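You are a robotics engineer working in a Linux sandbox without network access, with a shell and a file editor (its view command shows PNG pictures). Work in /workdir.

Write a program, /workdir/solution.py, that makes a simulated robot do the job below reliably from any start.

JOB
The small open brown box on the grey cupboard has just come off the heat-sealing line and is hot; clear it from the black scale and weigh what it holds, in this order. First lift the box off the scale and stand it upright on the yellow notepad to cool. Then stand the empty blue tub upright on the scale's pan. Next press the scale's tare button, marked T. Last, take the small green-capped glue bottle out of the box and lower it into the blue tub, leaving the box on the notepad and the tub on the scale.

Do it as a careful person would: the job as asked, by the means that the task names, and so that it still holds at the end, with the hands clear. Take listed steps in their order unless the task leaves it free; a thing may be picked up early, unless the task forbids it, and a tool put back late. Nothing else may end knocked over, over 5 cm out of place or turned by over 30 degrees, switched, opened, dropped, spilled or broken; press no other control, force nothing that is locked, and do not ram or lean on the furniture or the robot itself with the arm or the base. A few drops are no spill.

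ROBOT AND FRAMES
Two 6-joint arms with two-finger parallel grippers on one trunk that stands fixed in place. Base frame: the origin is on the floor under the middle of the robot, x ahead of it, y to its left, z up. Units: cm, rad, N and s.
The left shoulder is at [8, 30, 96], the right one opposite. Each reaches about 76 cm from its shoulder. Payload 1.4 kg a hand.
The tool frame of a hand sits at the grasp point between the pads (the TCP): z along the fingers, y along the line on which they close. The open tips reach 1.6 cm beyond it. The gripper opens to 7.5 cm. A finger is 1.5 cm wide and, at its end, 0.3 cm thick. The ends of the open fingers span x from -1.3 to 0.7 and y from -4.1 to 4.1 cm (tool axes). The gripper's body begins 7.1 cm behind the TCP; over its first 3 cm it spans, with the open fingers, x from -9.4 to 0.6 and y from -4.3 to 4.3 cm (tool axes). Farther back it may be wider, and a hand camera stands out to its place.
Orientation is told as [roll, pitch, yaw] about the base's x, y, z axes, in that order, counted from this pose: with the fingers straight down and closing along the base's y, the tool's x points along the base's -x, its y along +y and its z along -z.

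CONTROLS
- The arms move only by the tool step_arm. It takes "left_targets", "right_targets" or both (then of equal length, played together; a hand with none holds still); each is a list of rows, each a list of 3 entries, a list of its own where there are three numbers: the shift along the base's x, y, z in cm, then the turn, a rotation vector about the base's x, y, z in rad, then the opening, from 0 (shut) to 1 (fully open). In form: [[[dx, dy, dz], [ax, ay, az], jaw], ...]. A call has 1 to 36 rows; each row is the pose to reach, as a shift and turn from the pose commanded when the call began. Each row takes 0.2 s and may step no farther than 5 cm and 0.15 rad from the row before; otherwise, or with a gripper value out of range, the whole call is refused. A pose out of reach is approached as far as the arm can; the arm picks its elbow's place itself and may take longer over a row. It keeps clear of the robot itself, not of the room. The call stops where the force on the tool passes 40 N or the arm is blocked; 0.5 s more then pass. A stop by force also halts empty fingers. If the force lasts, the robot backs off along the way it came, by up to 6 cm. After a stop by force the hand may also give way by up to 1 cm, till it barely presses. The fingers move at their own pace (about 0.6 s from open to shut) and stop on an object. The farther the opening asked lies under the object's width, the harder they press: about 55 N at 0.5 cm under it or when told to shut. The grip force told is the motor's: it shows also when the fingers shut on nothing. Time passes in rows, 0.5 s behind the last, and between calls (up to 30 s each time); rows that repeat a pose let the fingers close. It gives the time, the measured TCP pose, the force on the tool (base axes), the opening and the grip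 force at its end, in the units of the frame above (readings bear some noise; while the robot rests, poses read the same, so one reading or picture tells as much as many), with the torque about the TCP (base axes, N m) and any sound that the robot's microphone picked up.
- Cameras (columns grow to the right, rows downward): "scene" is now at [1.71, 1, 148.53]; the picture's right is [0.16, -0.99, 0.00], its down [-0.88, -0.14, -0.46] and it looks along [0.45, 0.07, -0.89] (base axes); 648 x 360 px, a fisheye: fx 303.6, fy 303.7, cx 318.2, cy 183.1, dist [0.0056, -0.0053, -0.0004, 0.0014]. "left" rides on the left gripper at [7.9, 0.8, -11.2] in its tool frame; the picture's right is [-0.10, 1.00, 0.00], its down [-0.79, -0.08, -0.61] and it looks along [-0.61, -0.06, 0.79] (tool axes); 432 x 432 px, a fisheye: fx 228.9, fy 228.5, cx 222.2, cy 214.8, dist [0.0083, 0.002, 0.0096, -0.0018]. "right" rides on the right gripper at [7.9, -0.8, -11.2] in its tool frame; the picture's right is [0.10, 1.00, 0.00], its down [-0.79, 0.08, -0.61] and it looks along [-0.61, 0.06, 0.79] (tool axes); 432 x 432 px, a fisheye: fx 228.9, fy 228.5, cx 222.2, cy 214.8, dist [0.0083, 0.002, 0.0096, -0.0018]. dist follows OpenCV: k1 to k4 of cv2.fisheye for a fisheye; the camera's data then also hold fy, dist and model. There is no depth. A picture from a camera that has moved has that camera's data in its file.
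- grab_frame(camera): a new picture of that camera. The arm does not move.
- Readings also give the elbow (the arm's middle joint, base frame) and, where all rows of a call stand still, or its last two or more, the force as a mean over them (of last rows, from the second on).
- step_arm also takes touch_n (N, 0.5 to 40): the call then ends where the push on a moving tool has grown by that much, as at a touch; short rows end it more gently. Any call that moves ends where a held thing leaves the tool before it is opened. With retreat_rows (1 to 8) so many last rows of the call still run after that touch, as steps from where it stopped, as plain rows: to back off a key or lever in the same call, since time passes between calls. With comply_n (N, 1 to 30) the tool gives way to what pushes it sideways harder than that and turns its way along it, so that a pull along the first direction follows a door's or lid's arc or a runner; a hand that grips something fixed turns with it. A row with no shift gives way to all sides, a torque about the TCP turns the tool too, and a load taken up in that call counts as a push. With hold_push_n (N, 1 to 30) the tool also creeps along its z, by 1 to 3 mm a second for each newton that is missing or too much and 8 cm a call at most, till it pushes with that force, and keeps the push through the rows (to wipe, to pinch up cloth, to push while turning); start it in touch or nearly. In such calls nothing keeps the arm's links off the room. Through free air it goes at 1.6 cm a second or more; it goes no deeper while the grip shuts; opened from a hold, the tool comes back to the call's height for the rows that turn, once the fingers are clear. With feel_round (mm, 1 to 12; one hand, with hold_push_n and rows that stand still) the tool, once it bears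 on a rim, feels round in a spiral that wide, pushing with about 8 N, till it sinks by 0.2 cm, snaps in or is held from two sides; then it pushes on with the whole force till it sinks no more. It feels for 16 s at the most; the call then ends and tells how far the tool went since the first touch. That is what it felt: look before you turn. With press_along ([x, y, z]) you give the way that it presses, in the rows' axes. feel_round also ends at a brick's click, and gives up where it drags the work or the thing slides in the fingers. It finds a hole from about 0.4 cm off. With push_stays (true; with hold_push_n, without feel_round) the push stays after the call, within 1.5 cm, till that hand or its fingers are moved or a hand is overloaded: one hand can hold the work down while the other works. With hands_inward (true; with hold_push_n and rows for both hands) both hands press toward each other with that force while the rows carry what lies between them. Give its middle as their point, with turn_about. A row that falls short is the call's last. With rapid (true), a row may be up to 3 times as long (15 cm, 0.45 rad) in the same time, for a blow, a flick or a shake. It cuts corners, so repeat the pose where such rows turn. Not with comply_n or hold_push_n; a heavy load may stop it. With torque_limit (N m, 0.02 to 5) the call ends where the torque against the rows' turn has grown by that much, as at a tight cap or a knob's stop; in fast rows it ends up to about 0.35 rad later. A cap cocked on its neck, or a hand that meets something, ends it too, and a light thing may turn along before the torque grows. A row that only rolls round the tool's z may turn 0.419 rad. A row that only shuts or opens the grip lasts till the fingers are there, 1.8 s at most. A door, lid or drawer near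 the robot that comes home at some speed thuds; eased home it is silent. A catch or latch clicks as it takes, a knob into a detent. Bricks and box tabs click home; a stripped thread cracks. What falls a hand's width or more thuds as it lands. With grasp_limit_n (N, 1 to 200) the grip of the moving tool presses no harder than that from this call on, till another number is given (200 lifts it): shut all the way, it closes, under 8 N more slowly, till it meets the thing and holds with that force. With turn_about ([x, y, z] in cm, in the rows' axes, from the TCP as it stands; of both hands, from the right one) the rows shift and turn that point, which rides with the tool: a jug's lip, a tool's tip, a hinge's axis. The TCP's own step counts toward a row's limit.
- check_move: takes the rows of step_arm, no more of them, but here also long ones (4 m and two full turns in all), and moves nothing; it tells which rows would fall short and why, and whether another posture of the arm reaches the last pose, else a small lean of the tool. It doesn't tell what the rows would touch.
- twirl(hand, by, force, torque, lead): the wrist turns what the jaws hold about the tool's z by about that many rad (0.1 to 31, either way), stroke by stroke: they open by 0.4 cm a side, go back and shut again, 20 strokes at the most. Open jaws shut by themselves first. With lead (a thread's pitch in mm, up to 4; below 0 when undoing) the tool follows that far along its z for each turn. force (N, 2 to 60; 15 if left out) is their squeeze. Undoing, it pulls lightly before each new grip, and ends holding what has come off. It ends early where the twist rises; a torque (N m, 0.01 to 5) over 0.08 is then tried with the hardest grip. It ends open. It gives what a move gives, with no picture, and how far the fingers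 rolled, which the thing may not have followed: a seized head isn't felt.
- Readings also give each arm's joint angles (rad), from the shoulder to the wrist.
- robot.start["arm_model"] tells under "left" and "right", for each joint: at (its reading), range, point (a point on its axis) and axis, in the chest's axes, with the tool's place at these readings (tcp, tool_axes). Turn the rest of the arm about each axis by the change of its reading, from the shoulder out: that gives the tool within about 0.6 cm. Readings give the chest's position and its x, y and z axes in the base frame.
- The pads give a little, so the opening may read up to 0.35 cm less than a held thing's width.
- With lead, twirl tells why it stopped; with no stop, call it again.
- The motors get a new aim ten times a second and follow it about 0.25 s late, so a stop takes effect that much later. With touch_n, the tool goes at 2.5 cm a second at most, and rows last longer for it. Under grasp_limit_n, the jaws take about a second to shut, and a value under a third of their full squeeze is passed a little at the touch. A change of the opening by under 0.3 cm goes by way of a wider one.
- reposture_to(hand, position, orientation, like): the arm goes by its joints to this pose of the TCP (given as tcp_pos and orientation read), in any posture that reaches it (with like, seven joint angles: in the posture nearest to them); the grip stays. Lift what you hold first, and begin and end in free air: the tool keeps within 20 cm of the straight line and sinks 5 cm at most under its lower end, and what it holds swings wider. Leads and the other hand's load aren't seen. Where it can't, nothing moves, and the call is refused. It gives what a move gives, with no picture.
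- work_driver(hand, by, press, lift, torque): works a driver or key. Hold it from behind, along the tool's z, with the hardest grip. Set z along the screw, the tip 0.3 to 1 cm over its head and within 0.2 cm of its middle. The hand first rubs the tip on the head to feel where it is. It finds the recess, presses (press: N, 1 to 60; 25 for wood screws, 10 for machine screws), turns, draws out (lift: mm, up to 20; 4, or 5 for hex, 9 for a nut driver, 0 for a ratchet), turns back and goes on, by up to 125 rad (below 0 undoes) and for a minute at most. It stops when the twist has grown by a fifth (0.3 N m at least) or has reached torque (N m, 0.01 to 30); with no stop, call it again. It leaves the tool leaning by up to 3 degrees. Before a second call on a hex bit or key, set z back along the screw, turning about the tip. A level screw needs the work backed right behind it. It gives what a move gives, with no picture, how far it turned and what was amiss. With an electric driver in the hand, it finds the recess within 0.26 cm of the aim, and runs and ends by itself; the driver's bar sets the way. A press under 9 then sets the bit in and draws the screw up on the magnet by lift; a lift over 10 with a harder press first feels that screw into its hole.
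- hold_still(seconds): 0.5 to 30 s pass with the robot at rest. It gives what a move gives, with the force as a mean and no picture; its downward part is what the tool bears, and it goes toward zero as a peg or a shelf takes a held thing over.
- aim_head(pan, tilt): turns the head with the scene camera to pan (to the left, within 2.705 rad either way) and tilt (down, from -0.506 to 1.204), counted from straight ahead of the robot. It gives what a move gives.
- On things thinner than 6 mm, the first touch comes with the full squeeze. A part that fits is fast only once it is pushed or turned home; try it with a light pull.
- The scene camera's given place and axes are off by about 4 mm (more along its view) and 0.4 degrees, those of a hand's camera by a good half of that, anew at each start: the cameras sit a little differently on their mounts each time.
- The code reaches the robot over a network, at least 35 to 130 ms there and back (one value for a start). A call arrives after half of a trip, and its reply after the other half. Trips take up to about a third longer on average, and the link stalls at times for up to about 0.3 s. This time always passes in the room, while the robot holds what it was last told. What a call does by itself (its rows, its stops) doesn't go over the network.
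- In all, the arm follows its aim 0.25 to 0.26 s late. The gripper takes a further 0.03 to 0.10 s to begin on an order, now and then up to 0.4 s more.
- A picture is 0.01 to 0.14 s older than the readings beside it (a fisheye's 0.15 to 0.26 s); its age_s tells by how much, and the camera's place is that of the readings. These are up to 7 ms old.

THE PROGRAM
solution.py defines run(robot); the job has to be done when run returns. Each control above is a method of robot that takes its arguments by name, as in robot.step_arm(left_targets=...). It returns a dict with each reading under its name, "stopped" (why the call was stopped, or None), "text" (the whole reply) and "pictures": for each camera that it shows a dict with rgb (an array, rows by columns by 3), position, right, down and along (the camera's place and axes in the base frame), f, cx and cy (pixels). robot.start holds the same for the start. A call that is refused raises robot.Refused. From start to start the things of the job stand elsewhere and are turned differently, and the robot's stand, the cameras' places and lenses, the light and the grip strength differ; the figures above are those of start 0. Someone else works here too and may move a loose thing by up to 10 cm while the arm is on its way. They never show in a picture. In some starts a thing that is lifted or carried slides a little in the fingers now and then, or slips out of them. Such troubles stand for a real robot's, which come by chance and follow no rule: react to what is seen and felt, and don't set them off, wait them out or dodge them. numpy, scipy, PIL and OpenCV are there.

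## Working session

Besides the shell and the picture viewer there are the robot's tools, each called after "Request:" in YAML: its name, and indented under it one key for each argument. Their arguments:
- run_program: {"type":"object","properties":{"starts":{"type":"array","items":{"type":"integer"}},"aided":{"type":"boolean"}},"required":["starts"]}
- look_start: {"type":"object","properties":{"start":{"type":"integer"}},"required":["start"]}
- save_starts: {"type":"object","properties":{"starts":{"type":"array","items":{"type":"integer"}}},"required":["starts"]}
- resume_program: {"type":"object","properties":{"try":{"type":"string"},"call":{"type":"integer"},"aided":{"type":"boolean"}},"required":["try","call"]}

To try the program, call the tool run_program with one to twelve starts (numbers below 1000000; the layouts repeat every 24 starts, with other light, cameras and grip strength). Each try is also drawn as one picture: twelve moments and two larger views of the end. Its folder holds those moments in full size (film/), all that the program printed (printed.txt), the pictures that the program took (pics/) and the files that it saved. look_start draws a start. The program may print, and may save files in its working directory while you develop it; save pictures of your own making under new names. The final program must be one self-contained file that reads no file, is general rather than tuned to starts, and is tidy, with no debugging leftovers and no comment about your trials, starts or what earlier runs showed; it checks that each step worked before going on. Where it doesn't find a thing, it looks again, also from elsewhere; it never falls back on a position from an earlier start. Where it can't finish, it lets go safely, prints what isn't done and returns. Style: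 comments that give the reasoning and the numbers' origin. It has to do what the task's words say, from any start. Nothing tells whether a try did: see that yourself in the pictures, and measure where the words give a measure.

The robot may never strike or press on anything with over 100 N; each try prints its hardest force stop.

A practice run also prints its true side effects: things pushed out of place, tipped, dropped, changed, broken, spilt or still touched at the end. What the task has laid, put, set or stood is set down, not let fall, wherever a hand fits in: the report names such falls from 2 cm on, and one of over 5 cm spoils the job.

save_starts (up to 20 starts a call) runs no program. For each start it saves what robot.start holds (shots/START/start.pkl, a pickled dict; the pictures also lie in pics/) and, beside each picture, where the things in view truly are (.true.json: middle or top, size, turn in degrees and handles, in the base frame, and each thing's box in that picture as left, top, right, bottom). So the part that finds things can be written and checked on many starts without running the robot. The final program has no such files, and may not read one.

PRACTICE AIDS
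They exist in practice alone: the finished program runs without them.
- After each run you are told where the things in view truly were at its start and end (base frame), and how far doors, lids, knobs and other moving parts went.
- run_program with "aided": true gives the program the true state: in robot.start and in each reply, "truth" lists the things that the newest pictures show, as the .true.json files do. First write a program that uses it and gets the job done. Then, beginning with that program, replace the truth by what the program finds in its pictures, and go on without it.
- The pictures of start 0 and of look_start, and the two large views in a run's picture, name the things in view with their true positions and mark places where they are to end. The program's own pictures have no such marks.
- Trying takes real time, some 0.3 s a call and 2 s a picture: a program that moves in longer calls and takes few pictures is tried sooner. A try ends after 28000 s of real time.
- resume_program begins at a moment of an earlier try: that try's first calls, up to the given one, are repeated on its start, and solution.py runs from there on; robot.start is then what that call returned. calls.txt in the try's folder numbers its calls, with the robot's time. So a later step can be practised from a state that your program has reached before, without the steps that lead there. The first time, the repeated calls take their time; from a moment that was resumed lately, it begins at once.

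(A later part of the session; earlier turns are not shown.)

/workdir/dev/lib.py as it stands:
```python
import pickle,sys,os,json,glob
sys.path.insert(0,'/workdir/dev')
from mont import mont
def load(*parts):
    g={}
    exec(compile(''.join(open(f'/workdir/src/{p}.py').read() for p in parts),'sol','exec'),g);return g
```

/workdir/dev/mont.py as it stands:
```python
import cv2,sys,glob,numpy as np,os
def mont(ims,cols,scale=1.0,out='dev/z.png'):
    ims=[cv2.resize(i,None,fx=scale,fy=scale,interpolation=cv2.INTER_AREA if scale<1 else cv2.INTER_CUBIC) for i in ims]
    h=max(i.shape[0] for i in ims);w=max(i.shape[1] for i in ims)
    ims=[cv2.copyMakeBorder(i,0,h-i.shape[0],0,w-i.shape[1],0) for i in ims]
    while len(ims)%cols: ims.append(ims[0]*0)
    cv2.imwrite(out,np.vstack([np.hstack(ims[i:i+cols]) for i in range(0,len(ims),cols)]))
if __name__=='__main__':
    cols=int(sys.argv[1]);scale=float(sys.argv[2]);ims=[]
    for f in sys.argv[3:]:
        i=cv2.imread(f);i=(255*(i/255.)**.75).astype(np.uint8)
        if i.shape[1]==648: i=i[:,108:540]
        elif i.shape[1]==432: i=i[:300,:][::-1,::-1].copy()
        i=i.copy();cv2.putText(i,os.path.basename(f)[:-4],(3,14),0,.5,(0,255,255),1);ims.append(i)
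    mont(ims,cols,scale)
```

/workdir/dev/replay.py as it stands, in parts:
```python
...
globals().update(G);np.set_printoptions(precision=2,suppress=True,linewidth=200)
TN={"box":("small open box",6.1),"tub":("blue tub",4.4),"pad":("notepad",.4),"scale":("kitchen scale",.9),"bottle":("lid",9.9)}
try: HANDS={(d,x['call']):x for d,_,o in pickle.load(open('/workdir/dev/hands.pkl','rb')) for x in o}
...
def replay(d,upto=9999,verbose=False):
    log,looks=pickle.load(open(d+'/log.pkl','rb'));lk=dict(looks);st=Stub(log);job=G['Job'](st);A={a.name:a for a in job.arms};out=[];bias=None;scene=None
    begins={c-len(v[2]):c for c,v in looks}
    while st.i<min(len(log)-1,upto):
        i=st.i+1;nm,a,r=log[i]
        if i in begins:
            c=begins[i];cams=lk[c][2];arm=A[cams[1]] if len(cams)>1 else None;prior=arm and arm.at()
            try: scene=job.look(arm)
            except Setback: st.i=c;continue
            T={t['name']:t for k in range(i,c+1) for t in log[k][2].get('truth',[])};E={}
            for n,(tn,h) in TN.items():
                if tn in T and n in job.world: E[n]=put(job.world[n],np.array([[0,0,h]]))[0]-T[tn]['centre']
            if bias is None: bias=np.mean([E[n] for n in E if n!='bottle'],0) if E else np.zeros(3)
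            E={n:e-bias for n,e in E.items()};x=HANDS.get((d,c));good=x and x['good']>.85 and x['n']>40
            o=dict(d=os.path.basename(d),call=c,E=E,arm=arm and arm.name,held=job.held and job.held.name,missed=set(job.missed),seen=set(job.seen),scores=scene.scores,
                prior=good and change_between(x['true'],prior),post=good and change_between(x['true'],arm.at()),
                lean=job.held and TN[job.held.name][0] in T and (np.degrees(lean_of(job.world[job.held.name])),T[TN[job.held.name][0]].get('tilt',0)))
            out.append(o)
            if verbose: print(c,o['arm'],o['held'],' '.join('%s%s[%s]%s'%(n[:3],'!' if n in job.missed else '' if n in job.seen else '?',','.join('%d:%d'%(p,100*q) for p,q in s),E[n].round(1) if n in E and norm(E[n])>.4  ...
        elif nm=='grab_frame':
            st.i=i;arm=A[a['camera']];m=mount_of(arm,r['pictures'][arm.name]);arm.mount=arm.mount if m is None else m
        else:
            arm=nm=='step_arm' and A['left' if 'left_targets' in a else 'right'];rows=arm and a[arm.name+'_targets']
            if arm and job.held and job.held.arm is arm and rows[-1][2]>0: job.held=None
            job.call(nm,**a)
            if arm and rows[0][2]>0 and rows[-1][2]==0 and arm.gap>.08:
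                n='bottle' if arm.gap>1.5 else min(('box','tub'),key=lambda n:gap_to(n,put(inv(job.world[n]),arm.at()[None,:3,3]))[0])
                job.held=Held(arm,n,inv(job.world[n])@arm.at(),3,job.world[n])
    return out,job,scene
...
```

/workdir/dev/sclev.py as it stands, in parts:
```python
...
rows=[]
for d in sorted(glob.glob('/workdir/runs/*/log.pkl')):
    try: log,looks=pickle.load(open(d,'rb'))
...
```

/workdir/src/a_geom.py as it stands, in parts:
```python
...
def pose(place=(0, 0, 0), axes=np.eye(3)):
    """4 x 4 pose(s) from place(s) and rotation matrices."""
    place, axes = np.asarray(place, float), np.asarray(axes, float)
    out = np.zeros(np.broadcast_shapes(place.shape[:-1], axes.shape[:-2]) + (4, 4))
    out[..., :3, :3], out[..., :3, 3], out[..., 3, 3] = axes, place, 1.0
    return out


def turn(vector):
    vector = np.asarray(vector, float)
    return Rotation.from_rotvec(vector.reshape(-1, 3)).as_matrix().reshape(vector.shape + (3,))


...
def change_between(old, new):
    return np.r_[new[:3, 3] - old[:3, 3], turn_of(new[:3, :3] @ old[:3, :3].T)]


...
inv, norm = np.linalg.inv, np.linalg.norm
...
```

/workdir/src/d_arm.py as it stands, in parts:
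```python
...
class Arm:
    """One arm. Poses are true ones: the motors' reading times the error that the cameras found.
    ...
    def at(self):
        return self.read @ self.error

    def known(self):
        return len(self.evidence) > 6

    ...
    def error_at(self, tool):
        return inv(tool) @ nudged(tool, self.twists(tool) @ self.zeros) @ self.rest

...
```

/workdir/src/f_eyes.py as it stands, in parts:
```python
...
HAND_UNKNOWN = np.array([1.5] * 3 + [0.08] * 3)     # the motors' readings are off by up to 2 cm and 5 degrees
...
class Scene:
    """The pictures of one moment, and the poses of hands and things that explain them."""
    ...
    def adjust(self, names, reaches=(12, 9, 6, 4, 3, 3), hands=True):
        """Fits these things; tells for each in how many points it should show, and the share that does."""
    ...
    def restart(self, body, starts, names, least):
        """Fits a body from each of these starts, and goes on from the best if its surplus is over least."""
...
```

```bash
cd /workdir/dev && export OMP_NUM_THREADS=1 && cat see.py | head -40; cat > h48.py <<'E'
from replay import *
d='/workdir/runs/028_start48012'
log,looks=pickle.load(open(d+'/log.pkl','rb'))
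print([(i,t['centre']) for i,(nm,a,r) in enumerate(log) for t in r.get('truth',[]) if t['name']=='blue tub'][::12])
for c,(arms_v,world,cams,grey,held) in looks:
    if len(cams)<2 or c>101 or held: continue
    arms=[Arm('left'),Arm('right')]
    for a,v in zip(arms,arms_v): vars(a).update(v)
    pics={cam:log[c-len(cams)+1+k][2]['pictures'][cam] for k,cam in enumerate(cams)}
    arm=[a for a in arms if a.name==cams[1]][0]
    sc=Scene(arms,world,pics,dict(grey),None);hand=sc.hands[arm.name];hand.spread=HAND_UNKNOWN*1.5;p0=hand.prior
    sc.restart(hand,[p0@pose(axes=turn([r,*l])) for l in itertools.product((0,.06,-.06),repeat=2) for r in (0,)],list(sc.bodies),-999)
    s=sc.adjust(list(sc.bodies))
    f=lambda ch:np.r_[ch[:3],np.degrees(ch[3:])].round(1)
    print(c,arm.name,'prior->fit',f(change_between(p0,hand.at)),'read->fit',f(change_between(arm.read,hand.at)),'zeros',np.degrees(arm.zeros).round(1),' '.join('%s[%s]'%(n[:3],','.join('%d:%d'%(p,100*q) for p,q in v)) for n,v in s.items()))
E
python3 h48.py
```

```text
"""see.py RUN call... : redoes the looks that ended at these calls and draws them"""
from lib import *
import cv2
globals().update(load('a_geom','b_things','c_vision','d_arm','e_plan','f_eyes','g_job'))
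np.set_printoptions(precision=2,suppress=True,linewidth=200)
def rundir(r): return r if os.path.isdir(r) else sorted(glob.glob(f'/workdir/runs/*_start{r}'))[-1]
_c={}
def logs(run):
    run=rundir(run)
    if run not in _c: _c.clear();_c[run]=pickle.load(open(run+'/log.pkl','rb'))
    return _c[run]
def scene_of(run,call):
    log,looks=logs(run)
    av,world,cams,grey,held=dict(looks)[call]
    arms=[Arm('left'),Arm('right')]
    for a,v in zip(arms,av): vars(a).update(v)
    pics={c:log[call-len(cams)+1+i][2]['pictures'][c] for i,c in enumerate(cams)}
    held=held and Held(arms[held[0]=='right'],*(list(held[1:])+[0,0])[:4])
    truth={t['name']:t for i in range(len(cams)) for t in log[call-i][2].get('truth',[])}
    return Scene(arms,world,pics,dict(grey),held),arms,cams,truth
def draw(sc,v,s=1.5,crop=None):
    im=cv2.resize((255*(v.rgb[:,:,::-1]/255)**.7).astype(np.uint8),None,fx=s,fy=s,interpolation=cv2.INTER_CUBIC)
    for n,b in sc.bodies.items():
        for shape in shapes_of(n):
            pts,px,w=outline_in(v,shape,b,sc.screens(),.25)
            if len(px)<4: continue
            o,f=find_edges(v,shape,px,w,3)
            for p,ok in zip(px,f&(abs(o)<1.5)): cv2.circle(im,tuple(np.round(((p+.5)*s-.5)*4).astype(int)),3,(0,255,0) if ok else (0,0,255),-1,cv2.LINE_AA,2)
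    if v.width==432: return im[:int(300*s)][::-1,::-1].copy()
    return im
try: shapes_of
except NameError: shapes_of=lambda n:PARTS[n]
def redo(run,call):
    sc,arms,cams,truth=scene_of(run,call)
    return sc,sc.explain(),truth
if __name__=='__main__':
    # see.py START call[s] ... ; AT=col,row zooms on the head's picture
    ims=[];cx,cy=[int(v) for v in os.environ.get("AT","330,185").split(",")]
    for c in sys.argv[2:]:
        sc,res,truth=redo(sys.argv[1],int(c.rstrip('s')))
[(0, [72.9, 43.4, 86.4]), (12, [72.9, 43.4, 86.4]), (24, [72.9, 43.4, 86.4]), (36, [72.9, 43.4, 86.4]), (48, [72.9, 43.4, 86.4]), (60, [72.9, 43.4, 86.4]), (72, [72.9, 43.4, 86.4]), (84, [72.9, 43.4, 86.4]), (96, [76.2, 51.8, 86.4]), (108, [76.2, 51.8, 86.4]), (120, [76.2, 51.8, 86.4]), (132, [76.2, 51.8, 86.4]), (144, [76.2, 51.8, 86.4]), (156, [76.2, 51.8, 86.4])]
12 left prior->fit [ 0.3 -1.4 -1.6 -3.1  5.2  1.7] read->fit [ 0.3 -1.4 -1.6 -3.1  5.2  1.7] zeros [0. 0. 0. 0. 0. 0.] sca[45:97,60:98] pad[115:99,93:98] box[38:92,80:95] tub[16:100,88:100] bot[23:100,20:90]
19 right prior->fit [ 0.4 -0.9  0.1 -0.   0.3 -2.3] read->fit [ 0.4 -0.9  0.1 -0.   0.3 -2.3] zeros [0. 0. 0. 0. 0. 0.] sca[41:97,53:100] pad[0:0,104:95] box[38:92,73:98] tub[53:100,44:100] bot[23:100,17:94]
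26 left prior->fit [ 0.5  1.6  0.8  1.4  1.2 -0.2] read->fit [ 0.9  0.1 -1.8 -0.3  5.6  1.1] zeros [-0.4  3.  -0.5  1.5  1.  -3.3] sca[32:100,69:100] pad[115:99,83:97] box[0:0,141:100] tub[0:0,73:100] bot[0:0,47:97]
31 left prior->fit [ 0.8  0.1 -0.3  0.3  0.5  0.1] read->fit [ 1.8  0.  -2.4  0.   5.6  0.5] zeros [ 0.2  3.8 -2.4  3.4  1.  -2.3] sca[14:100,35:100] pad[114:100,59:100] box[0:0,139:97] tub[4:100,39:92] bot[0:0,0:0]
36 left prior->fit [ 0.  -0.2  0.   0.1  0.  -0.1] read->fit [ 1.7 -0.2 -2.4  0.   5.5  0.3] zeros [ 0.6  4.6 -4.1  4.6  1.2 -2. ] sca[12:100,44:100] pad[114:100,63:100] box[0:0,160:98] tub[19:89,38:94] bot[0:0,0:0]
44 left prior->fit [ 0.1 -0.   0.2 -0.1  0.1  0.1] read->fit [ 1.7 -0.1 -2.4 -0.1  5.7  0.5] zeros [ 0.7  5.1 -5.1  5.2  1.2 -1.9] sca[11:100,54:100] pad[114:100,54:100] box[0:0,212:99] tub[24:95,5:100] bot[0:0,0:0]
87 left prior->fit [ 0.3 -3.4 -0.2 -0.7 -0.8  0. ] read->fit [ 0.8 -1.5 -2.2 -4.2  4.6  1.4] zeros [ 0.8  5.6 -6.3  6.2  1.3 -1.9] sca[66:93,9:100] pad[92:98,0:0] box[48:95,0:0] tub[32:100,156:99] bot[23:100,0:0]
91 left prior->fit [ 1.5 -1.9 -1.6  2.1 -7.9  4.1] read->fit [ 1.5 -0.4 -4.2 -2.2 -2.6  4.7] zeros [ 0.8  5.6 -6.3  6.2  1.3 -1.9] sca[66:93,0:0] pad[92:98,0:0] box[48:93,0:0] bot[23:100,0:0] tub[28:0,203:12]
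101 left prior->fit [ 1.1 -3.2 -0.2 -0.3 -0.4  0.5] read->fit [ 1.  -1.6 -2.6 -4.8  4.3  1.2] zeros [ 1.   5.5 -6.4  6.4  1.4 -1.9] sca[66:95,0:0] pad[92:98,0:0] box[48:93,0:0] bot[23:100,0:0] tub[26:100,156:100]
```

```bash
cd /workdir/dev && export OMP_NUM_THREADS=1 && cat > fade.py <<'E'
from lib import *
globals().update(load('a_geom','b_things','c_vision','d_arm','e_plan'))
np.set_printoptions(precision=2,suppress=True,linewidth=200)
R=[]
for d in sorted(glob.glob('/workdir/runs/*/log.pkl')):
    if d.split('/')[-2][:3] not in ('019','022','023'): continue
    log,looks=pickle.load(open(d,'rb'));last={}
    for k,(c,(av,world,cams,grey,held)) in enumerate(looks[:-1]):
        if len(cams)<2: continue
        i=cams[1]=='right';a=Arm(cams[1]);vars(a).update(av[i]);b=Arm(cams[1]);vars(b).update(looks[k+1][1][0][i])
        b.read=a.read;b.error=a.error
        for _ in range(3): b.error=b.error_at(b.at())
        post=b.at();changed=not np.allclose(a.rest,b.rest)
        if changed and i in last and a.known():
            tr=change_between(last[i][0],post);e1=change_between(a.at(),post);e0=change_between(a.at()@inv(a.rest),post)
            R.append((norm(tr[:3]),np.degrees(norm(tr[3:])),e1,e0,d.split('/')[-2],c,bool(held),last[i][1]))
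        if changed: last[i]=post,bool(held)
for lo,hi in((0,5),(5,12),(12,20),(20,30),(30,45),(45,99)):
    S=[r for r in R if lo<=r[0]<hi]
    out='%2d-%2d n=%3d'%(lo,hi,len(S))
    for w in (1,.5,0):
        e=np.array([w*r[2]+(1-w)*r[3] for r in S]);out+=' | keep %.1f pos %s tilt %s'%(w,np.percentile(norm(e[:,:3],axis=1),[50,90,100]),np.percentile(np.degrees(norm(e[:,3:],axis=1)),[50,90]))
    print(out)
for r in sorted(R,key=lambda r:-norm(r[2][:3]))[:8]: print(r[4:],'%.0f cm %.0f deg'%r[:2],r[2][:3],r[3][:3])
E
python3 fade.py
```

```text
 0- 5 n=474 | keep 1.0 pos [0.13 0.31 1.81] tilt [0.2  0.56] | keep 0.5 pos [0.28 0.67 1.72] tilt [0.3  0.63] | keep 0.0 pos [0.49 1.18 2.51] tilt [0.48 0.99]
 5-12 n=261 | keep 1.0 pos [0.28 0.59 1.19] tilt [0.35 0.67] | keep 0.5 pos [0.34 0.67 1.39] tilt [0.4  0.69] | keep 0.0 pos [0.49 1.05 2.07] tilt [0.51 1.05]
12-20 n=143 | keep 1.0 pos [0.46 0.89 1.79] tilt [0.52 1.06] | keep 0.5 pos [0.43 0.95 1.69] tilt [0.5  0.89] | keep 0.0 pos [0.54 1.18 2.04] tilt [0.56 1.03]
20-30 n= 96 | keep 1.0 pos [0.57 1.1  1.84] tilt [0.59 1.22] | keep 0.5 pos [0.52 0.93 1.9 ] tilt [0.57 1.18] | keep 0.0 pos [0.55 1.07 2.02] tilt [0.65 1.19]
30-45 n= 40 | keep 1.0 pos [0.72 1.21 1.56] tilt [0.62 1.3 ] | keep 0.5 pos [0.62 1.09 1.56] tilt [0.58 1.08] | keep 0.0 pos [0.63 1.26 1.73] tilt [0.61 1.09]
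45-99 n= 11 | keep 1.0 pos [0.87 1.68 1.92] tilt [0.97 1.49] | keep 0.5 pos [0.62 1.7  1.83] tilt [0.81 1.15] | keep 0.0 pos [0.52 1.72 1.77] tilt [0.76 1.01]
('019_start324', 76, False, True) 61 cm 60 deg [ 1.22 -1.44  0.32] [ 1.43 -0.93  0.48]
('023_start418', 93, False, False) 29 cm 69 deg [-1.25  0.24 -1.33] [-1.08 -0.36 -1.67]
('023_start420', 91, False, False) 2 cm 1 deg [ 0.81 -1.62 -0.02] [ 1.16 -0.9   0.42]
('023_start420', 148, False, True) 17 cm 31 deg [0.23 1.62 0.75] [0.15 1.11 0.36]
('019_start320', 119, True, True) 23 cm 60 deg [ 0.37 -1.39  0.87] [-1.    0.24 -0.45]
('023_start413', 86, False, True) 57 cm 68 deg [ 1.66 -0.14 -0.24] [ 1.7   0.08 -0.27]
('022_start406', 138, False, True) 35 cm 30 deg [ 0.11 -1.53  0.26] [ 0.38 -0.56  0.14]
('023_start419', 81, False, False) 19 cm 36 deg [-0.   -1.47 -0.13] [-0.76 -0.77 -0.73]
```

```bash
cd /workdir; cat src/f_eyes.py; cat dev/h48.py
```

```text
# ------------------------------------------------------------------ finding the things

THINGS = ("scale", "pad", "box", "tub", "bottle")
HAND_UNKNOWN = np.array([1.5] * 3 + [0.08] * 3)     # the motors' readings are off by up to 2 cm and 5 degrees
HAND_KNOWN = np.array([0.5] * 3 + [0.015] * 3)      # and that error changes by so much with the posture
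IN_HAND = [0.2] * 3 + [0.02, 0.035, 0.02]  # a pinched thing swings most easily about the line of the jaws


def levels_under(world, points):
    """Height of the cupboard, notepad or scale under each point."""
    z = np.full(points.shape[:-1], TABLE)
    for name, size in (("pad", PAD_SIZE), ("scale", SCALE_SIZE)):
        if name in world:
            z[outside(put(inv(world[name]), points), size[:2]) < 0] = TABLE + size[2]
    return z


def at_rest(world, name, at):
    """A body for a thing that nobody holds: it stands flat on what is under its middle.

    Only where a higher edge props up one side of a container does the picture have to tell its lean.
    """
    if name in ("pad", "scale"):
        return Body(standing(*at[:2, 3], TABLE, yaw_of(at)), [1, 1, 0, 0, 0, 0.1])
    level = levels_under(world, at[None, :3, 3])[0]
    if name == "bottle":
        # A round thing has no yaw; its frame is laid along its container, away from the robot.
        holder, yaw = holder_of(world, at), 0.0
        if holder:
            along, across, _ = put(inv(world[holder]) @ at, CAP_MIDDLE)[0]
            if holder == "box" and abs(across) > 1.3:       # only a tipped one has its cap so near a wall
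                tipped = world["box"] @ standing(along, 0, 0, np.sign(across) * np.pi / 2) @ TIPPED
                return Body(tipped, [0.5, 0.5, 0.05, 0, 0, 0])
            level = world[holder][2, 3] + CONTAINERS[holder].floor
            yaw = (yaw_of(world[holder]) + np.pi / 2) % np.pi - np.pi / 2
        return Body(standing(*at[:2, 3], level, yaw), [0.5, 0.5, 0.05, 0, 0, 0])
    step = levels_under(world, put(at, 0.9 * FEET[name])).max() - level
    lean = 0.003 + 0.06 * step
    return Body(standing(*at[:2, 3], level + step / 2, yaw_of(at)), [1, 1, 0.05, lean, lean, 0.1])


def probes_of(name):
    """Points just inside a thing's outline, which must all show its colour."""
    if name in ("pad", "scale"):
        length, width, height = PAD_SIZE if name == "pad" else SCALE_SIZE
        return block(np.linspace(-1, 1, 7) * (length / 2 - 1), np.linspace(-1, 1, 5) * (width / 2 - 1), [height])
    if name == "bottle":
        return np.vstack([disc(CAP_WIDTH - 1, BOTTLE_HEIGHT - down)[::3] for down in (0.1, 0.8)])
    c = CONTAINERS[name]
    return np.vstack([block(np.linspace(-1, 1, 5) * (size[0] / 2 - 0.8), [0.6 - size[1] / 2, size[1] / 2 - 0.6], [z])
                      for size, z in ((c.foot, 0.8), (c.foot, c.height / 2), (c.rim, c.height - 0.5))])


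def likely_places(views, world, name, arm_screens):
    """The places all over the cupboard's top, as far as the arms reach, that suit a thing's colour best."""
    step = 1.0 if name == "bottle" else 2.0
    spots = block(np.arange(44, 94, step), np.arange(-48, 66, step), [0])
    yaws = np.zeros(1) if name == "bottle" else rad(np.arange(-90, 90, 15))
    z = levels_under({} if name in ("pad", "scale") else world, spots)
    places = standing(spots[:, :1], spots[:, 1:2], z[:, None], yaws).reshape(-1, 4, 4)
    points, scores = put(places, probes_of(name)), 0
    for view in views:
        # What lies behind an arm or a container speaks neither for nor against a place.
        evidence = np.maximum(view.masks["box"], view.masks["tub"]) * (name != "bottle") - 1
        evidence[view.masks[PARTS[name][0]] > 0] = 1
        for solid, body, _ in arm_screens:
            corners = view.pixels(put(body.world(), solid.corners))
            if view.body.parent is None or body.parent is view.body.parent:
                cv2.fillConvexPoly(evidence, cv2.convexHull(corners.astype(np.int32)), 0)
        pixels = view.pixels(points)
        scores = scores + (view.sample(evidence, pixels) * view.shows(pixels)).mean(1)
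    found = []
    while len(found) < 5 and scores.max() > 0.1:
        best = places[np.argmax(scores)]
        found.append(best)
        scores[(norm(places[:, :2, 3] - best[:2, 3], axis=1) < 2.1)
               & (np.abs(np.sin(yaw_of(places) - yaw_of(best))) < 0.3)] = 0
    return found


class Scene:
    """The pictures of one moment, and the poses of hands and things that explain them."""

    def __init__(self, arms, world, pictures, grey, held):
        self.hands = {arm.name: Body(arm.at(), (HAND_KNOWN if arm.known() else HAND_UNKNOWN) * (arm.name in pictures))
                      for arm in arms}
        self.arm_screens = [screen for arm in arms for screen in arm.screens(self.hands[arm.name])]
        self.views = []
        for camera, p in pictures.items():
            at = camera_pose(p)
            arm = next((arm for arm in arms if arm.name == camera), None)
            self.views.append(View(p, Body(arm.mount @ inv(arm.read) @ at, parent=self.hands[camera]) if arm else Body(at)))
            self.views[-1].split_colours(grey.get(camera, grey.get("scene")))
            grey[camera] = self.views[-1].grey
        self.bodies = {name: at_rest(world, name, at) for name, at in world.items()}
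        if len(pictures) > 1:
            # Where a hand's picture disagrees, it is mostly the hand that is off, not the things.
            for body in self.bodies.values():
                body.spread *= [0.15, 0.15, 1, 1, 1, 0.15]
        self.carried, self.scores = [], {}
        if held:
            self.carried = [held.name]
            self.bodies[held.name] = Body(np.eye(4), IN_HAND, self.hands[held.arm.name], inv(held.grip))
            if holder_of(world, world["bottle"]) == held.name:
                self.carried.append("bottle")
                inside = inv(world[held.name]) @ world["bottle"]
                self.bodies["bottle"] = Body(inside, [0.5, 0.5, 0, 0, 0, 0], self.bodies[held.name])

    def world(self):
        return {name: body.world() for name, body in self.bodies.items()}

    def screens(self):
        """Containers hide with their walls only, so that the cap shows through the opening."""
        return self.arm_screens + [(solid, body, 0) for name, body in self.bodies.items() for solid in SCREENS[name]]

    def adjust(self, names, reaches=(12, 9, 6, 4, 3, 3), hands=True):
        """Fits these things; tells for each in how many points it should show, and the share that does."""
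        if not names:
            return {}
        wanted = [(name, k, part) for name in names for k in range(len(self.views)) for part in PARTS[name]]
        sights = [(self.views[k], part, self.bodies[name]) for name, k, part in wanted]
        free = [self.bodies[name] for name in names] + list(self.hands.values()) * hands
        for body in free:
            body.at = body.prior
        counts = {name: np.zeros((len(self.views), 2)) for name in names}
        for (name, k, _), (count, share) in zip(wanted, fit(sights, free, self.screens(), reaches)):
            counts[name][k] += count, count * share
        return {name: np.c_[c[:, 0], c[:, 1] / np.maximum(c[:, 0], 1)] for name, c in counts.items()}

    def search(self, name, share, places=None, fewest=8):
        """Looks for a thing all over the top. A place counts if more than this share of its outline shows."""
        world, kept, most = self.world(), self.bodies.get(name), 0
        views = self.views[:1] if name == "scale" else self.views
        if places is None:
            places = ([kept.prior] if kept else []) + likely_places(views, world, name, self.arm_screens)
        for place in places:
            for reaches in ((12, 9, 6, 4), (9, 6, 4), (6, 4, 3)):
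                self.bodies[name] = at_rest(world, name, place)
                score = self.adjust([name], reaches, hands=False)[name][:len(views)]
                place = self.bodies[name].at
            if score[:, 0].sum() >= fewest and surplus(score, share) > most:
                kept, most = self.bodies[name], surplus(score, share)
        self.bodies.pop(name, None)
        if kept:
            self.bodies[name] = kept
        return most > 0

    def search_tipped(self):
        """Tipped toward the camera, the bottle shows a mere sliver of its cap over the box's wall."""
        places = spread_over(np.eye(4), [-2, -1, 0, 1, 2], [0], 0, rad([90, -90])) @ TIPPED
        return "box" in self.bodies and self.search("bottle", 0.3, self.bodies["box"].at @ places, 5)

    def restart(self, body, starts, names, least):
        """Fits a body from each of these starts, and goes on from the best if its surplus is over least."""
        best = body.prior
        for body.prior in starts:
            self.adjust(names, (25, 20, 16, 12, 9, 6, 4, 3), hands=body in self.hands.values())
            body.prior = body.at
            scores = self.adjust(names, (4, 3), hands=body in self.hands.values())
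            total = sum(surplus(score, 0.6) for score in scores.values())
            if total > least:
                best, least = body.at, total
        body.prior = best

    def explain(self):
        """Fits everything and searches what is not where it was. Returns the things seen and missed."""
        for name in THINGS:
            if name not in self.bodies:
                self.search(name, 0.65)
        if "bottle" not in self.bodies and "box" in self.bodies:        # the task says that it is in there
            self.bodies["bottle"] = at_rest(self.world(), "bottle", self.bodies["box"].at)
        for hand in self.hands.values():
            if hand.spread[0] > HAND_KNOWN[0]:
                leans = itertools.product((0, 0.06, -0.06), repeat=2)
                self.restart(hand, [hand.prior @ pose(axes=turn([0, *lean])) for lean in leans], list(self.bodies), 0)
        scores = self.adjust(list(self.bodies))
        for name in self.carried[:1]:
            # It may have sunk in the fingers or swung about the pinch. Only a much better fit counts,
            # since a sliver of outline suits almost any pose.
            if surplus(scores[name], 0.7) < 0:
                body, slides = self.bodies[name], itertools.product((0, 0.15, -0.15, 0.3, -0.3, 0.5, -0.5), (0, 0.7))
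                starts = [pose(-sunk * body.tail[:3, 2], turn([0, swing, 0])) for swing, sunk in slides]
                self.restart(body, starts, [name], max(surplus(scores[name], 0.6), 0) + 15)
                scores = self.adjust(list(self.bodies))
        # From low down the glossy scale mirrors the window, so only the head's view can speak against it.
        against = {name: scores[name][:1 if name == "scale" else 2] for name in THINGS
                   if name in scores and name not in self.carried}
        doubted, missed = [name for name in against if surplus(against[name], 0.7) < -3], set()
        if doubted:
            self.adjust([name for name in scores if name not in doubted])
            for name in doubted:
                before = self.bodies[name].at = self.bodies[name].prior
                if self.search(name, 0.82 if len(self.views) > 1 else 0.7):
                    self.take_along(name, before)
                elif amiss(against[name]) and not (name == "bottle" and self.search_tipped()):
                    missed.add(name)
            scores.update(self.adjust([name for name in scores if name not in missed]))
        self.scores = scores
        return {name for name in scores if seen(scores[name])} - missed, missed

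    def take_along(self, name, before):
        """A container that was moved has most likely taken its content along."""
        world, now = self.world(), self.bodies[name].at
        if "bottle" in world and "bottle" not in self.carried and holder_of({name: before}, world["bottle"]):
            self.bodies["bottle"] = at_rest(world, "bottle", now @ inv(before) @ world["bottle"])


def surplus(score, share):
    """How many more points of an outline lie on an edge than this share of those in view.

    score holds, for each view, the outline's points in view and the share that lie on an edge.
    """
    return score[:, 0] @ (score[:, 1] - share)


def seen(score):
    """A well-placed outline has some 90 % of its points on an edge, a misplaced one under a third."""
    plain = (score[:, 0] >= 16) & (score[:, 1] > 0.85)
    return plain.any() or (score[:, 0].sum() >= 8 and surplus(score, 0.6) > 0)


def amiss(score):
    """Enough of the outline should show to tell that the thing is not there."""
    return score[:, 0].sum() >= 12 and surplus(score, 0.33) < 0 and not seen(score)


def camera_pose(picture):
    return pose(picture["position"], np.array([picture["right"], picture["down"], picture["along"]]).T)


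def mount_of(arm, picture):
    """A hand's camera sits about 2 mm off its given place; the fingertips in its picture tell how."""
    view = View(picture, Body(inv(arm.read) @ camera_pose(picture), [0.25] * 3 + [0.004] * 3))
    light, view.masks, sights = cv2.GaussianBlur(view.rgb.mean(2), (0, 0), 0.7), {}, []
    for name, side in TIPS.items():
        column, row = view.pixels(np.array([0, side * arm.gap / 2, 1.0])).astype(int)
        around = light[row - 15:row + 15, column - 15:column + 15]
        view.masks[name] = (light < np.percentile(around, [8, 70]).mean()).astype(np.float32)
        sights.append((view, name, Body(pose([0, side * arm.gap / 2, 0]))))
    scores = fit(sights, [view.body], [], (9, 6, 4, 3, 3))
    return view.body.at @ inv(view.body.prior) if min(share for _, share in scores) > 0.7 else None


def lettering_width(view, scale):
    """How wide the text on the scale's display is, or None if the display is not in plain view."""
    y, x = np.meshgrid(np.arange(-4.3, 4.3, 0.05), np.arange(-2.2, 2.2, 0.05))
    pixels = view.pixels(put(scale, DISPLAY + np.stack([x, y, 0 * x], -1)))
    patch = view.sample(view.rgb[..., 1], pixels).astype(np.uint8)
    lit = cv2.threshold(patch, 0, 1, cv2.THRESH_OTSU)[1]
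    blobs = cv2.findContours(lit, cv2.RETR_EXTERNAL, cv2.CHAIN_APPROX_SIMPLE)[0]
    panel = cv2.convexHull(max(blobs, key=cv2.contourArea)) if blobs else np.zeros((1, 1, 2), np.int32)
    if not 0.85 < cv2.contourArea(panel) * 0.05 ** 2 / np.prod(DISPLAY_SIZE) < 1.2:
        return None
    inner = cv2.erode(cv2.fillConvexPoly(0 * lit, panel, 1), np.ones((9, 9)))
    ink = y[0, (inner > lit).sum(0) > 3]
    return np.ptp(ink) if len(ink) else None
from replay import *
d='/workdir/runs/028_start48012'
log,looks=pickle.load(open(d+'/log.pkl','rb'))
print([(i,t['centre']) for i,(nm,a,r) in enumerate(log) for t in r.get('truth',[]) if t['name']=='blue tub'][::12])
for c,(arms_v,world,cams,grey,held) in looks:
    if len(cams)<2 or c>101 or held: continue
    arms=[Arm('left'),Arm('right')]
    for a,v in zip(arms,arms_v): vars(a).update(v)
    pics={cam:log[c-len(cams)+1+k][2]['pictures'][cam] for k,cam in enumerate(cams)}
    arm=[a for a in arms if a.name==cams[1]][0]
    sc=Scene(arms,world,pics,dict(grey),None);hand=sc.hands[arm.name];hand.spread=HAND_UNKNOWN*1.5;p0=hand.prior
    sc.restart(hand,[p0@pose(axes=turn([r,*l])) for l in itertools.product((0,.06,-.06),repeat=2) for r in (0,)],list(sc.bodies),-999)
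    s=sc.adjust(list(sc.bodies))
    f=lambda ch:np.r_[ch[:3],np.degrees(ch[3:])].round(1)
    print(c,arm.name,'prior->fit',f(change_between(p0,hand.at)),'read->fit',f(change_between(arm.read,hand.at)),'zeros',np.degrees(arm.zeros).round(1),' '.join('%s[%s]'%(n[:3],','.join('%d:%d'%(p,100*q) for p,q in v)) for n,v in s.items()))
```

```bash
cd /workdir; cat src/c_vision.py
```

```text
# ------------------------------------------------------------------ seeing

class Body:
    """A pose that pictures may correct, counted from a parent body if it has one.

    spread tells how far it may be off. A tail leads from the point that it turns about to its frame.
    """

    def __init__(self, at, spread=(0,) * 6, parent=None, tail=np.eye(4)):
        self.at, self.prior, self.parent, self.tail = at, at, parent, tail
        self.spread = np.array(spread, float)

    def world(self):
        return (self.parent.world() @ self.at if self.parent else self.at) @ self.tail


class View:
    """One fisheye picture, split into the things' colours."""

    def __init__(self, picture, body):
        self.picture, self.body = picture, body
        self.rgb = picture["rgb"].astype(np.float32)
        self.height, self.width = self.rgb.shape[:2]

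    def pixels(self, points):
        at = self.body.world()
        local = (points - at[:3, 3]) @ at[:3, :3]
        off = np.maximum(np.hypot(local[..., 0], local[..., 1]), 1e-9)
        angle = np.arctan2(off, local[..., 2])
        scale = angle * self.stretch(np.minimum(angle, 1.3)) / off
        p = self.picture
        return np.stack([p["cx"] + p["f"] * scale * local[..., 0],
                         p["cy"] + p["fy"] * scale * local[..., 1]], -1)

    def stretch(self, angle):
        return 1 + sum(k * angle ** (2 * i + 2) for i, k in enumerate(self.picture["dist"]))

    def rays(self, pixels):
        p = self.picture
        flat = (np.asarray(pixels, float) - [p["cx"], p["cy"]]) / [p["f"], p["fy"]]
        size = norm(flat, axis=-1, keepdims=True)
        angle = size / self.stretch(size / self.stretch(size))
        local = np.concatenate([unit(flat) * np.sin(angle), np.cos(angle)], -1)
        return local @ self.body.world()[:3, :3].T

    def eye(self):
        return self.body.world()[:3, 3]

    def on_level(self, pixels, z):
        """Where the pixels' rays meet the height z."""
        rays = self.rays(pixels)
        return self.eye() + rays * (z - self.eye()[2]) / np.minimum(rays[..., 2:], -1e-3)

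    def shows(self, pixels, border=3):
        """Inside the frame and the lens's circle, which ends about 1.08 rad off the axis."""
        p = self.picture
        inside = (pixels >= border).all(-1) & (pixels < np.array([self.width, self.height]) - border).all(-1)
        return inside & (norm(pixels - [p["cx"], p["cy"]], axis=-1) < 1.04 * p["f"] - border)

    @staticmethod
    def sample(image, pixels):
        maps = pixels.astype(np.float32)
        return cv2.remap(image, maps if maps.ndim == 3 else maps[None], None, cv2.INTER_LINEAR)[
            slice(None) if maps.ndim == 3 else 0]

    def split_colours(self, grey):
        """Colours are told as multiples of the cupboard's grey, which takes out light and cast.

        That grey is the median of the colourless spots on the top's middle part. Each limit below
        parts a thing's measured colour from those of the things that can lie next to it.
        """
        spots = self.pixels(block(np.arange(54, 88, 1.0), np.arange(-35, 50, 1.0), [TABLE]))
        seen = self.sample(self.rgb, spots)[self.shows(spots)]
        seen = seen[(seen.min(1) > 0.62 * seen.max(1)) & (seen.min(1) > 45) & (seen[:, 2] > 0.85 * seen[:, 0])]
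        self.grey = np.median(seen, 0) if len(seen) > 60 else grey
        r, g, b = np.moveaxis(cv2.GaussianBlur(self.rgb, (0, 0), 0.6) / self.grey, -1, 0)
        yellow = (b < 0.8 * g) & (g > 0.85 * r) & (g < 1.15 * r) & (r > 0.45)
        red = (g < 0.5 * r) & (b < 0.55 * r) & (r > 0.12) & (b > 0.7 * g)
        # The notepad's paper and its red binding blend to a brown seam, which is closed.
        pad = cv2.morphologyEx((yellow & (r > 0.8) | red).astype(np.uint8), cv2.MORPH_CLOSE, np.ones((5, 5))) > 0
        brown = (b < 0.66 * r - 0.01) & (g < 0.9 * r) & (g > 0.5 * r) & (b < 0.85 * g) & ~pad
        masks = {
            "box": brown,
            "tub": (b > 1.6 * g + 0.04) & (b > 1.6 * r + 0.04),
            "pad": pad | yellow,                    # in the shade, paper and card look alike
            "cap": (g > 1.4 * r + 0.03) & (g > 1.02 * b),
            "flask": g > 1.06 * b + 0.02,           # brown glass and a cream label with a green band
            # The black plate has about 0.35 of the grey's brightness, and a shadow beside it about 0.6.
            "scale": (np.maximum(np.maximum(r, g), b) < 0.54) & (b > 0.55 * r) & (b < 1.6 * g + 0.04),
            "display": cv2.morphologyEx(((g > 0.55) & (g > 0.97 * b)).astype(np.uint8), cv2.MORPH_CLOSE, np.ones((3, 3))),
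        }
        self.masks = {name: mask.astype(np.float32) for name, mask in masks.items()}
        solid = cv2.erode(self.masks["box"] + self.masks["tub"], np.ones((4, 4)))
        self.masks["cover"] = cv2.dilate(solid, np.ones((8, 8)))


def outline_in(view, name, body, screens, margin):
    """The unhidden outline: points of the body's frame, their pixels and outward ways there."""
    at, eye = body.world(), view.eye()
    solid, own_eye, pixel = SHAPES[name], put(inv(at), eye[None])[0], 1 / view.picture["f"]
    points, out = solid.outline(own_eye, (1.6 if name == "cap" else 2.5) * pixel)
    if not len(points):
        return points, points[:, :2], points[:, :2]
    world = put(at, points)
    pixels = view.pixels(world)
    ways = unit(view.pixels(world + 0.02 * out @ at[:3, :3].T) - pixels)
    keep = view.shows(pixels)
    if name == "scale":                     # its near edges melt into the shadow under the plate
        keep &= out[:, 2] > -0.1
    if name in ("scale", "pad"):            # a container may stand on them before it is found
        keep &= view.sample(view.masks["cover"], pixels) == 0
    if name == "flask":                     # its shape is cut off at the shoulder
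        keep &= points[:, 2] < SHOULDER
    if name in TIPS:                        # a fingertip's shape is cut off toward the hand
        keep &= points[:, 2] > -1.5
    else:
        # A face seen at under 14 degrees (the glossy scale: 21) mirrors the room and loses its colour.
        sight = points - own_eye
        normals = solid.normals_seen(own_eye, points - 1.5 * pixel * norm(sight, axis=1)[:, None] * out)
        opening = (normals[:, 2] > 0.9) & (name in CONTAINERS)
        keep &= opening | (-(normals * unit(sight)).sum(1) > (0.36 if name == "scale" else 0.24))
    for other, screen, vague in screens:
        if screen is not body and keep.any():
            depth = 5 if other in BACKDROPS.get(name, ()) else 1
            local = put(inv(screen.world()), np.vstack([eye, eye + depth * (world[keep] - eye)]))
            keep[keep] = ~other.hides(local[0], local[1:], margin + vague * (view.body.parent is None))
    return points[keep], pixels[keep], ways[keep]


def find_edges(view, name, pixels, ways, reach):
    """How far along each way the thing's colour ends (px), and whether it does within reach."""
    steps = np.arange(-reach - 5, reach + 5.01, 0.5)
    line = pixels[:, None] + ways[:, None] * steps[None, :, None]
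    total = np.cumsum(view.sample(view.masks[name], line), 1)
    drop = (2 * total[:, 9:-10] - total[:, 3:-16] - total[:, 15:-4]) / 6
    drop *= view.shows(line[:, 9:-10], 2)
    best = 9 + np.argmax(drop - 0.3 * np.abs(steps[9:-10]) / reach, 1)
    rows = np.arange(len(pixels))[:, None]
    found = drop[rows[:, 0], best - 9] > 0.55
    # The colour mask is blurred; the edge itself lies where the colour changes fastest.
    colours = view.sample(view.rgb, line)[rows, best[:, None] + np.arange(-6, 8)]
    contrast = colours[:, :3].mean(1) - colours[:, -3:].mean(1)
    slope = np.maximum(-np.diff((colours * contrast[:, None]).sum(2), axis=1), 0)[:, 2:-2] ** 2 + 1e-6
    return steps[best] + 0.25 + slope @ np.arange(-2, 2.1, 0.5) / slope.sum(1), found


def fit(sights, bodies, screens, reaches):
    """Moves the bodies, within their spreads, until the outlines lie on the pictures' edges.

    sights lists (view, shape name, body). Returns for each sight the number of outline points in
    view and the share of them that lie on an edge.
    """
    free = [(body, k) for body in bodies for k in range(6) if body.spread[k]]
    spreads = np.array([body.spread[k] for body, k in free])
    for reach in reaches:
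        matches, scores = [], []
        for view, name, body in sights:
            points, pixels, ways = outline_in(view, name, body, screens, 0.15 + 0.03 * reach)
            if len(points) < 4:
                scores.append((0, 0.0))
                continue
            offsets, found = find_edges(view, name, pixels, ways, reach)
            scores.append((len(points), np.mean(found & (np.abs(offsets) < 1.5))))
            matches.append((view, body, points[found], (pixels + ways * offsets[:, None])[found], ways[found]))

        def misses():
            return np.concatenate([np.zeros(0)] + [
                ((view.pixels(put(body.world(), points)) - edges) * ways).sum(1)
                for view, body, points, edges, ways in matches])

        for _ in range(2):
            now, slopes = misses(), []
            for body, k in free:
                kept, body.at = body.at, nudged(body.at, 1e-4 * np.eye(6)[k])
                slopes.append((misses() - now) / 1e-4)
                body.at = kept
            slopes = np.array(slopes).T * spreads
            # Neighbouring points share their errors, so each counts as if 1.5 px uncertain.
            weights = 1 / (1 + (now / (0.3 * reach)) ** 2) ** 2 / 1.5 ** 2
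            strayed = np.array([change_between(body.prior, body.at)[k] for body, k in free]) / spreads
            steps = spreads * np.linalg.solve(slopes.T @ (slopes * weights[:, None]) + np.eye(len(free)),
                                              -slopes.T @ (weights * now) - strayed)
            for body in bodies:
                change = np.zeros(6)
                change[[k for b, k in free if b is body]] = [s for s, (b, k) in zip(steps, free) if b is body]
                body.at = nudged(body.at, change)
    return scores
```

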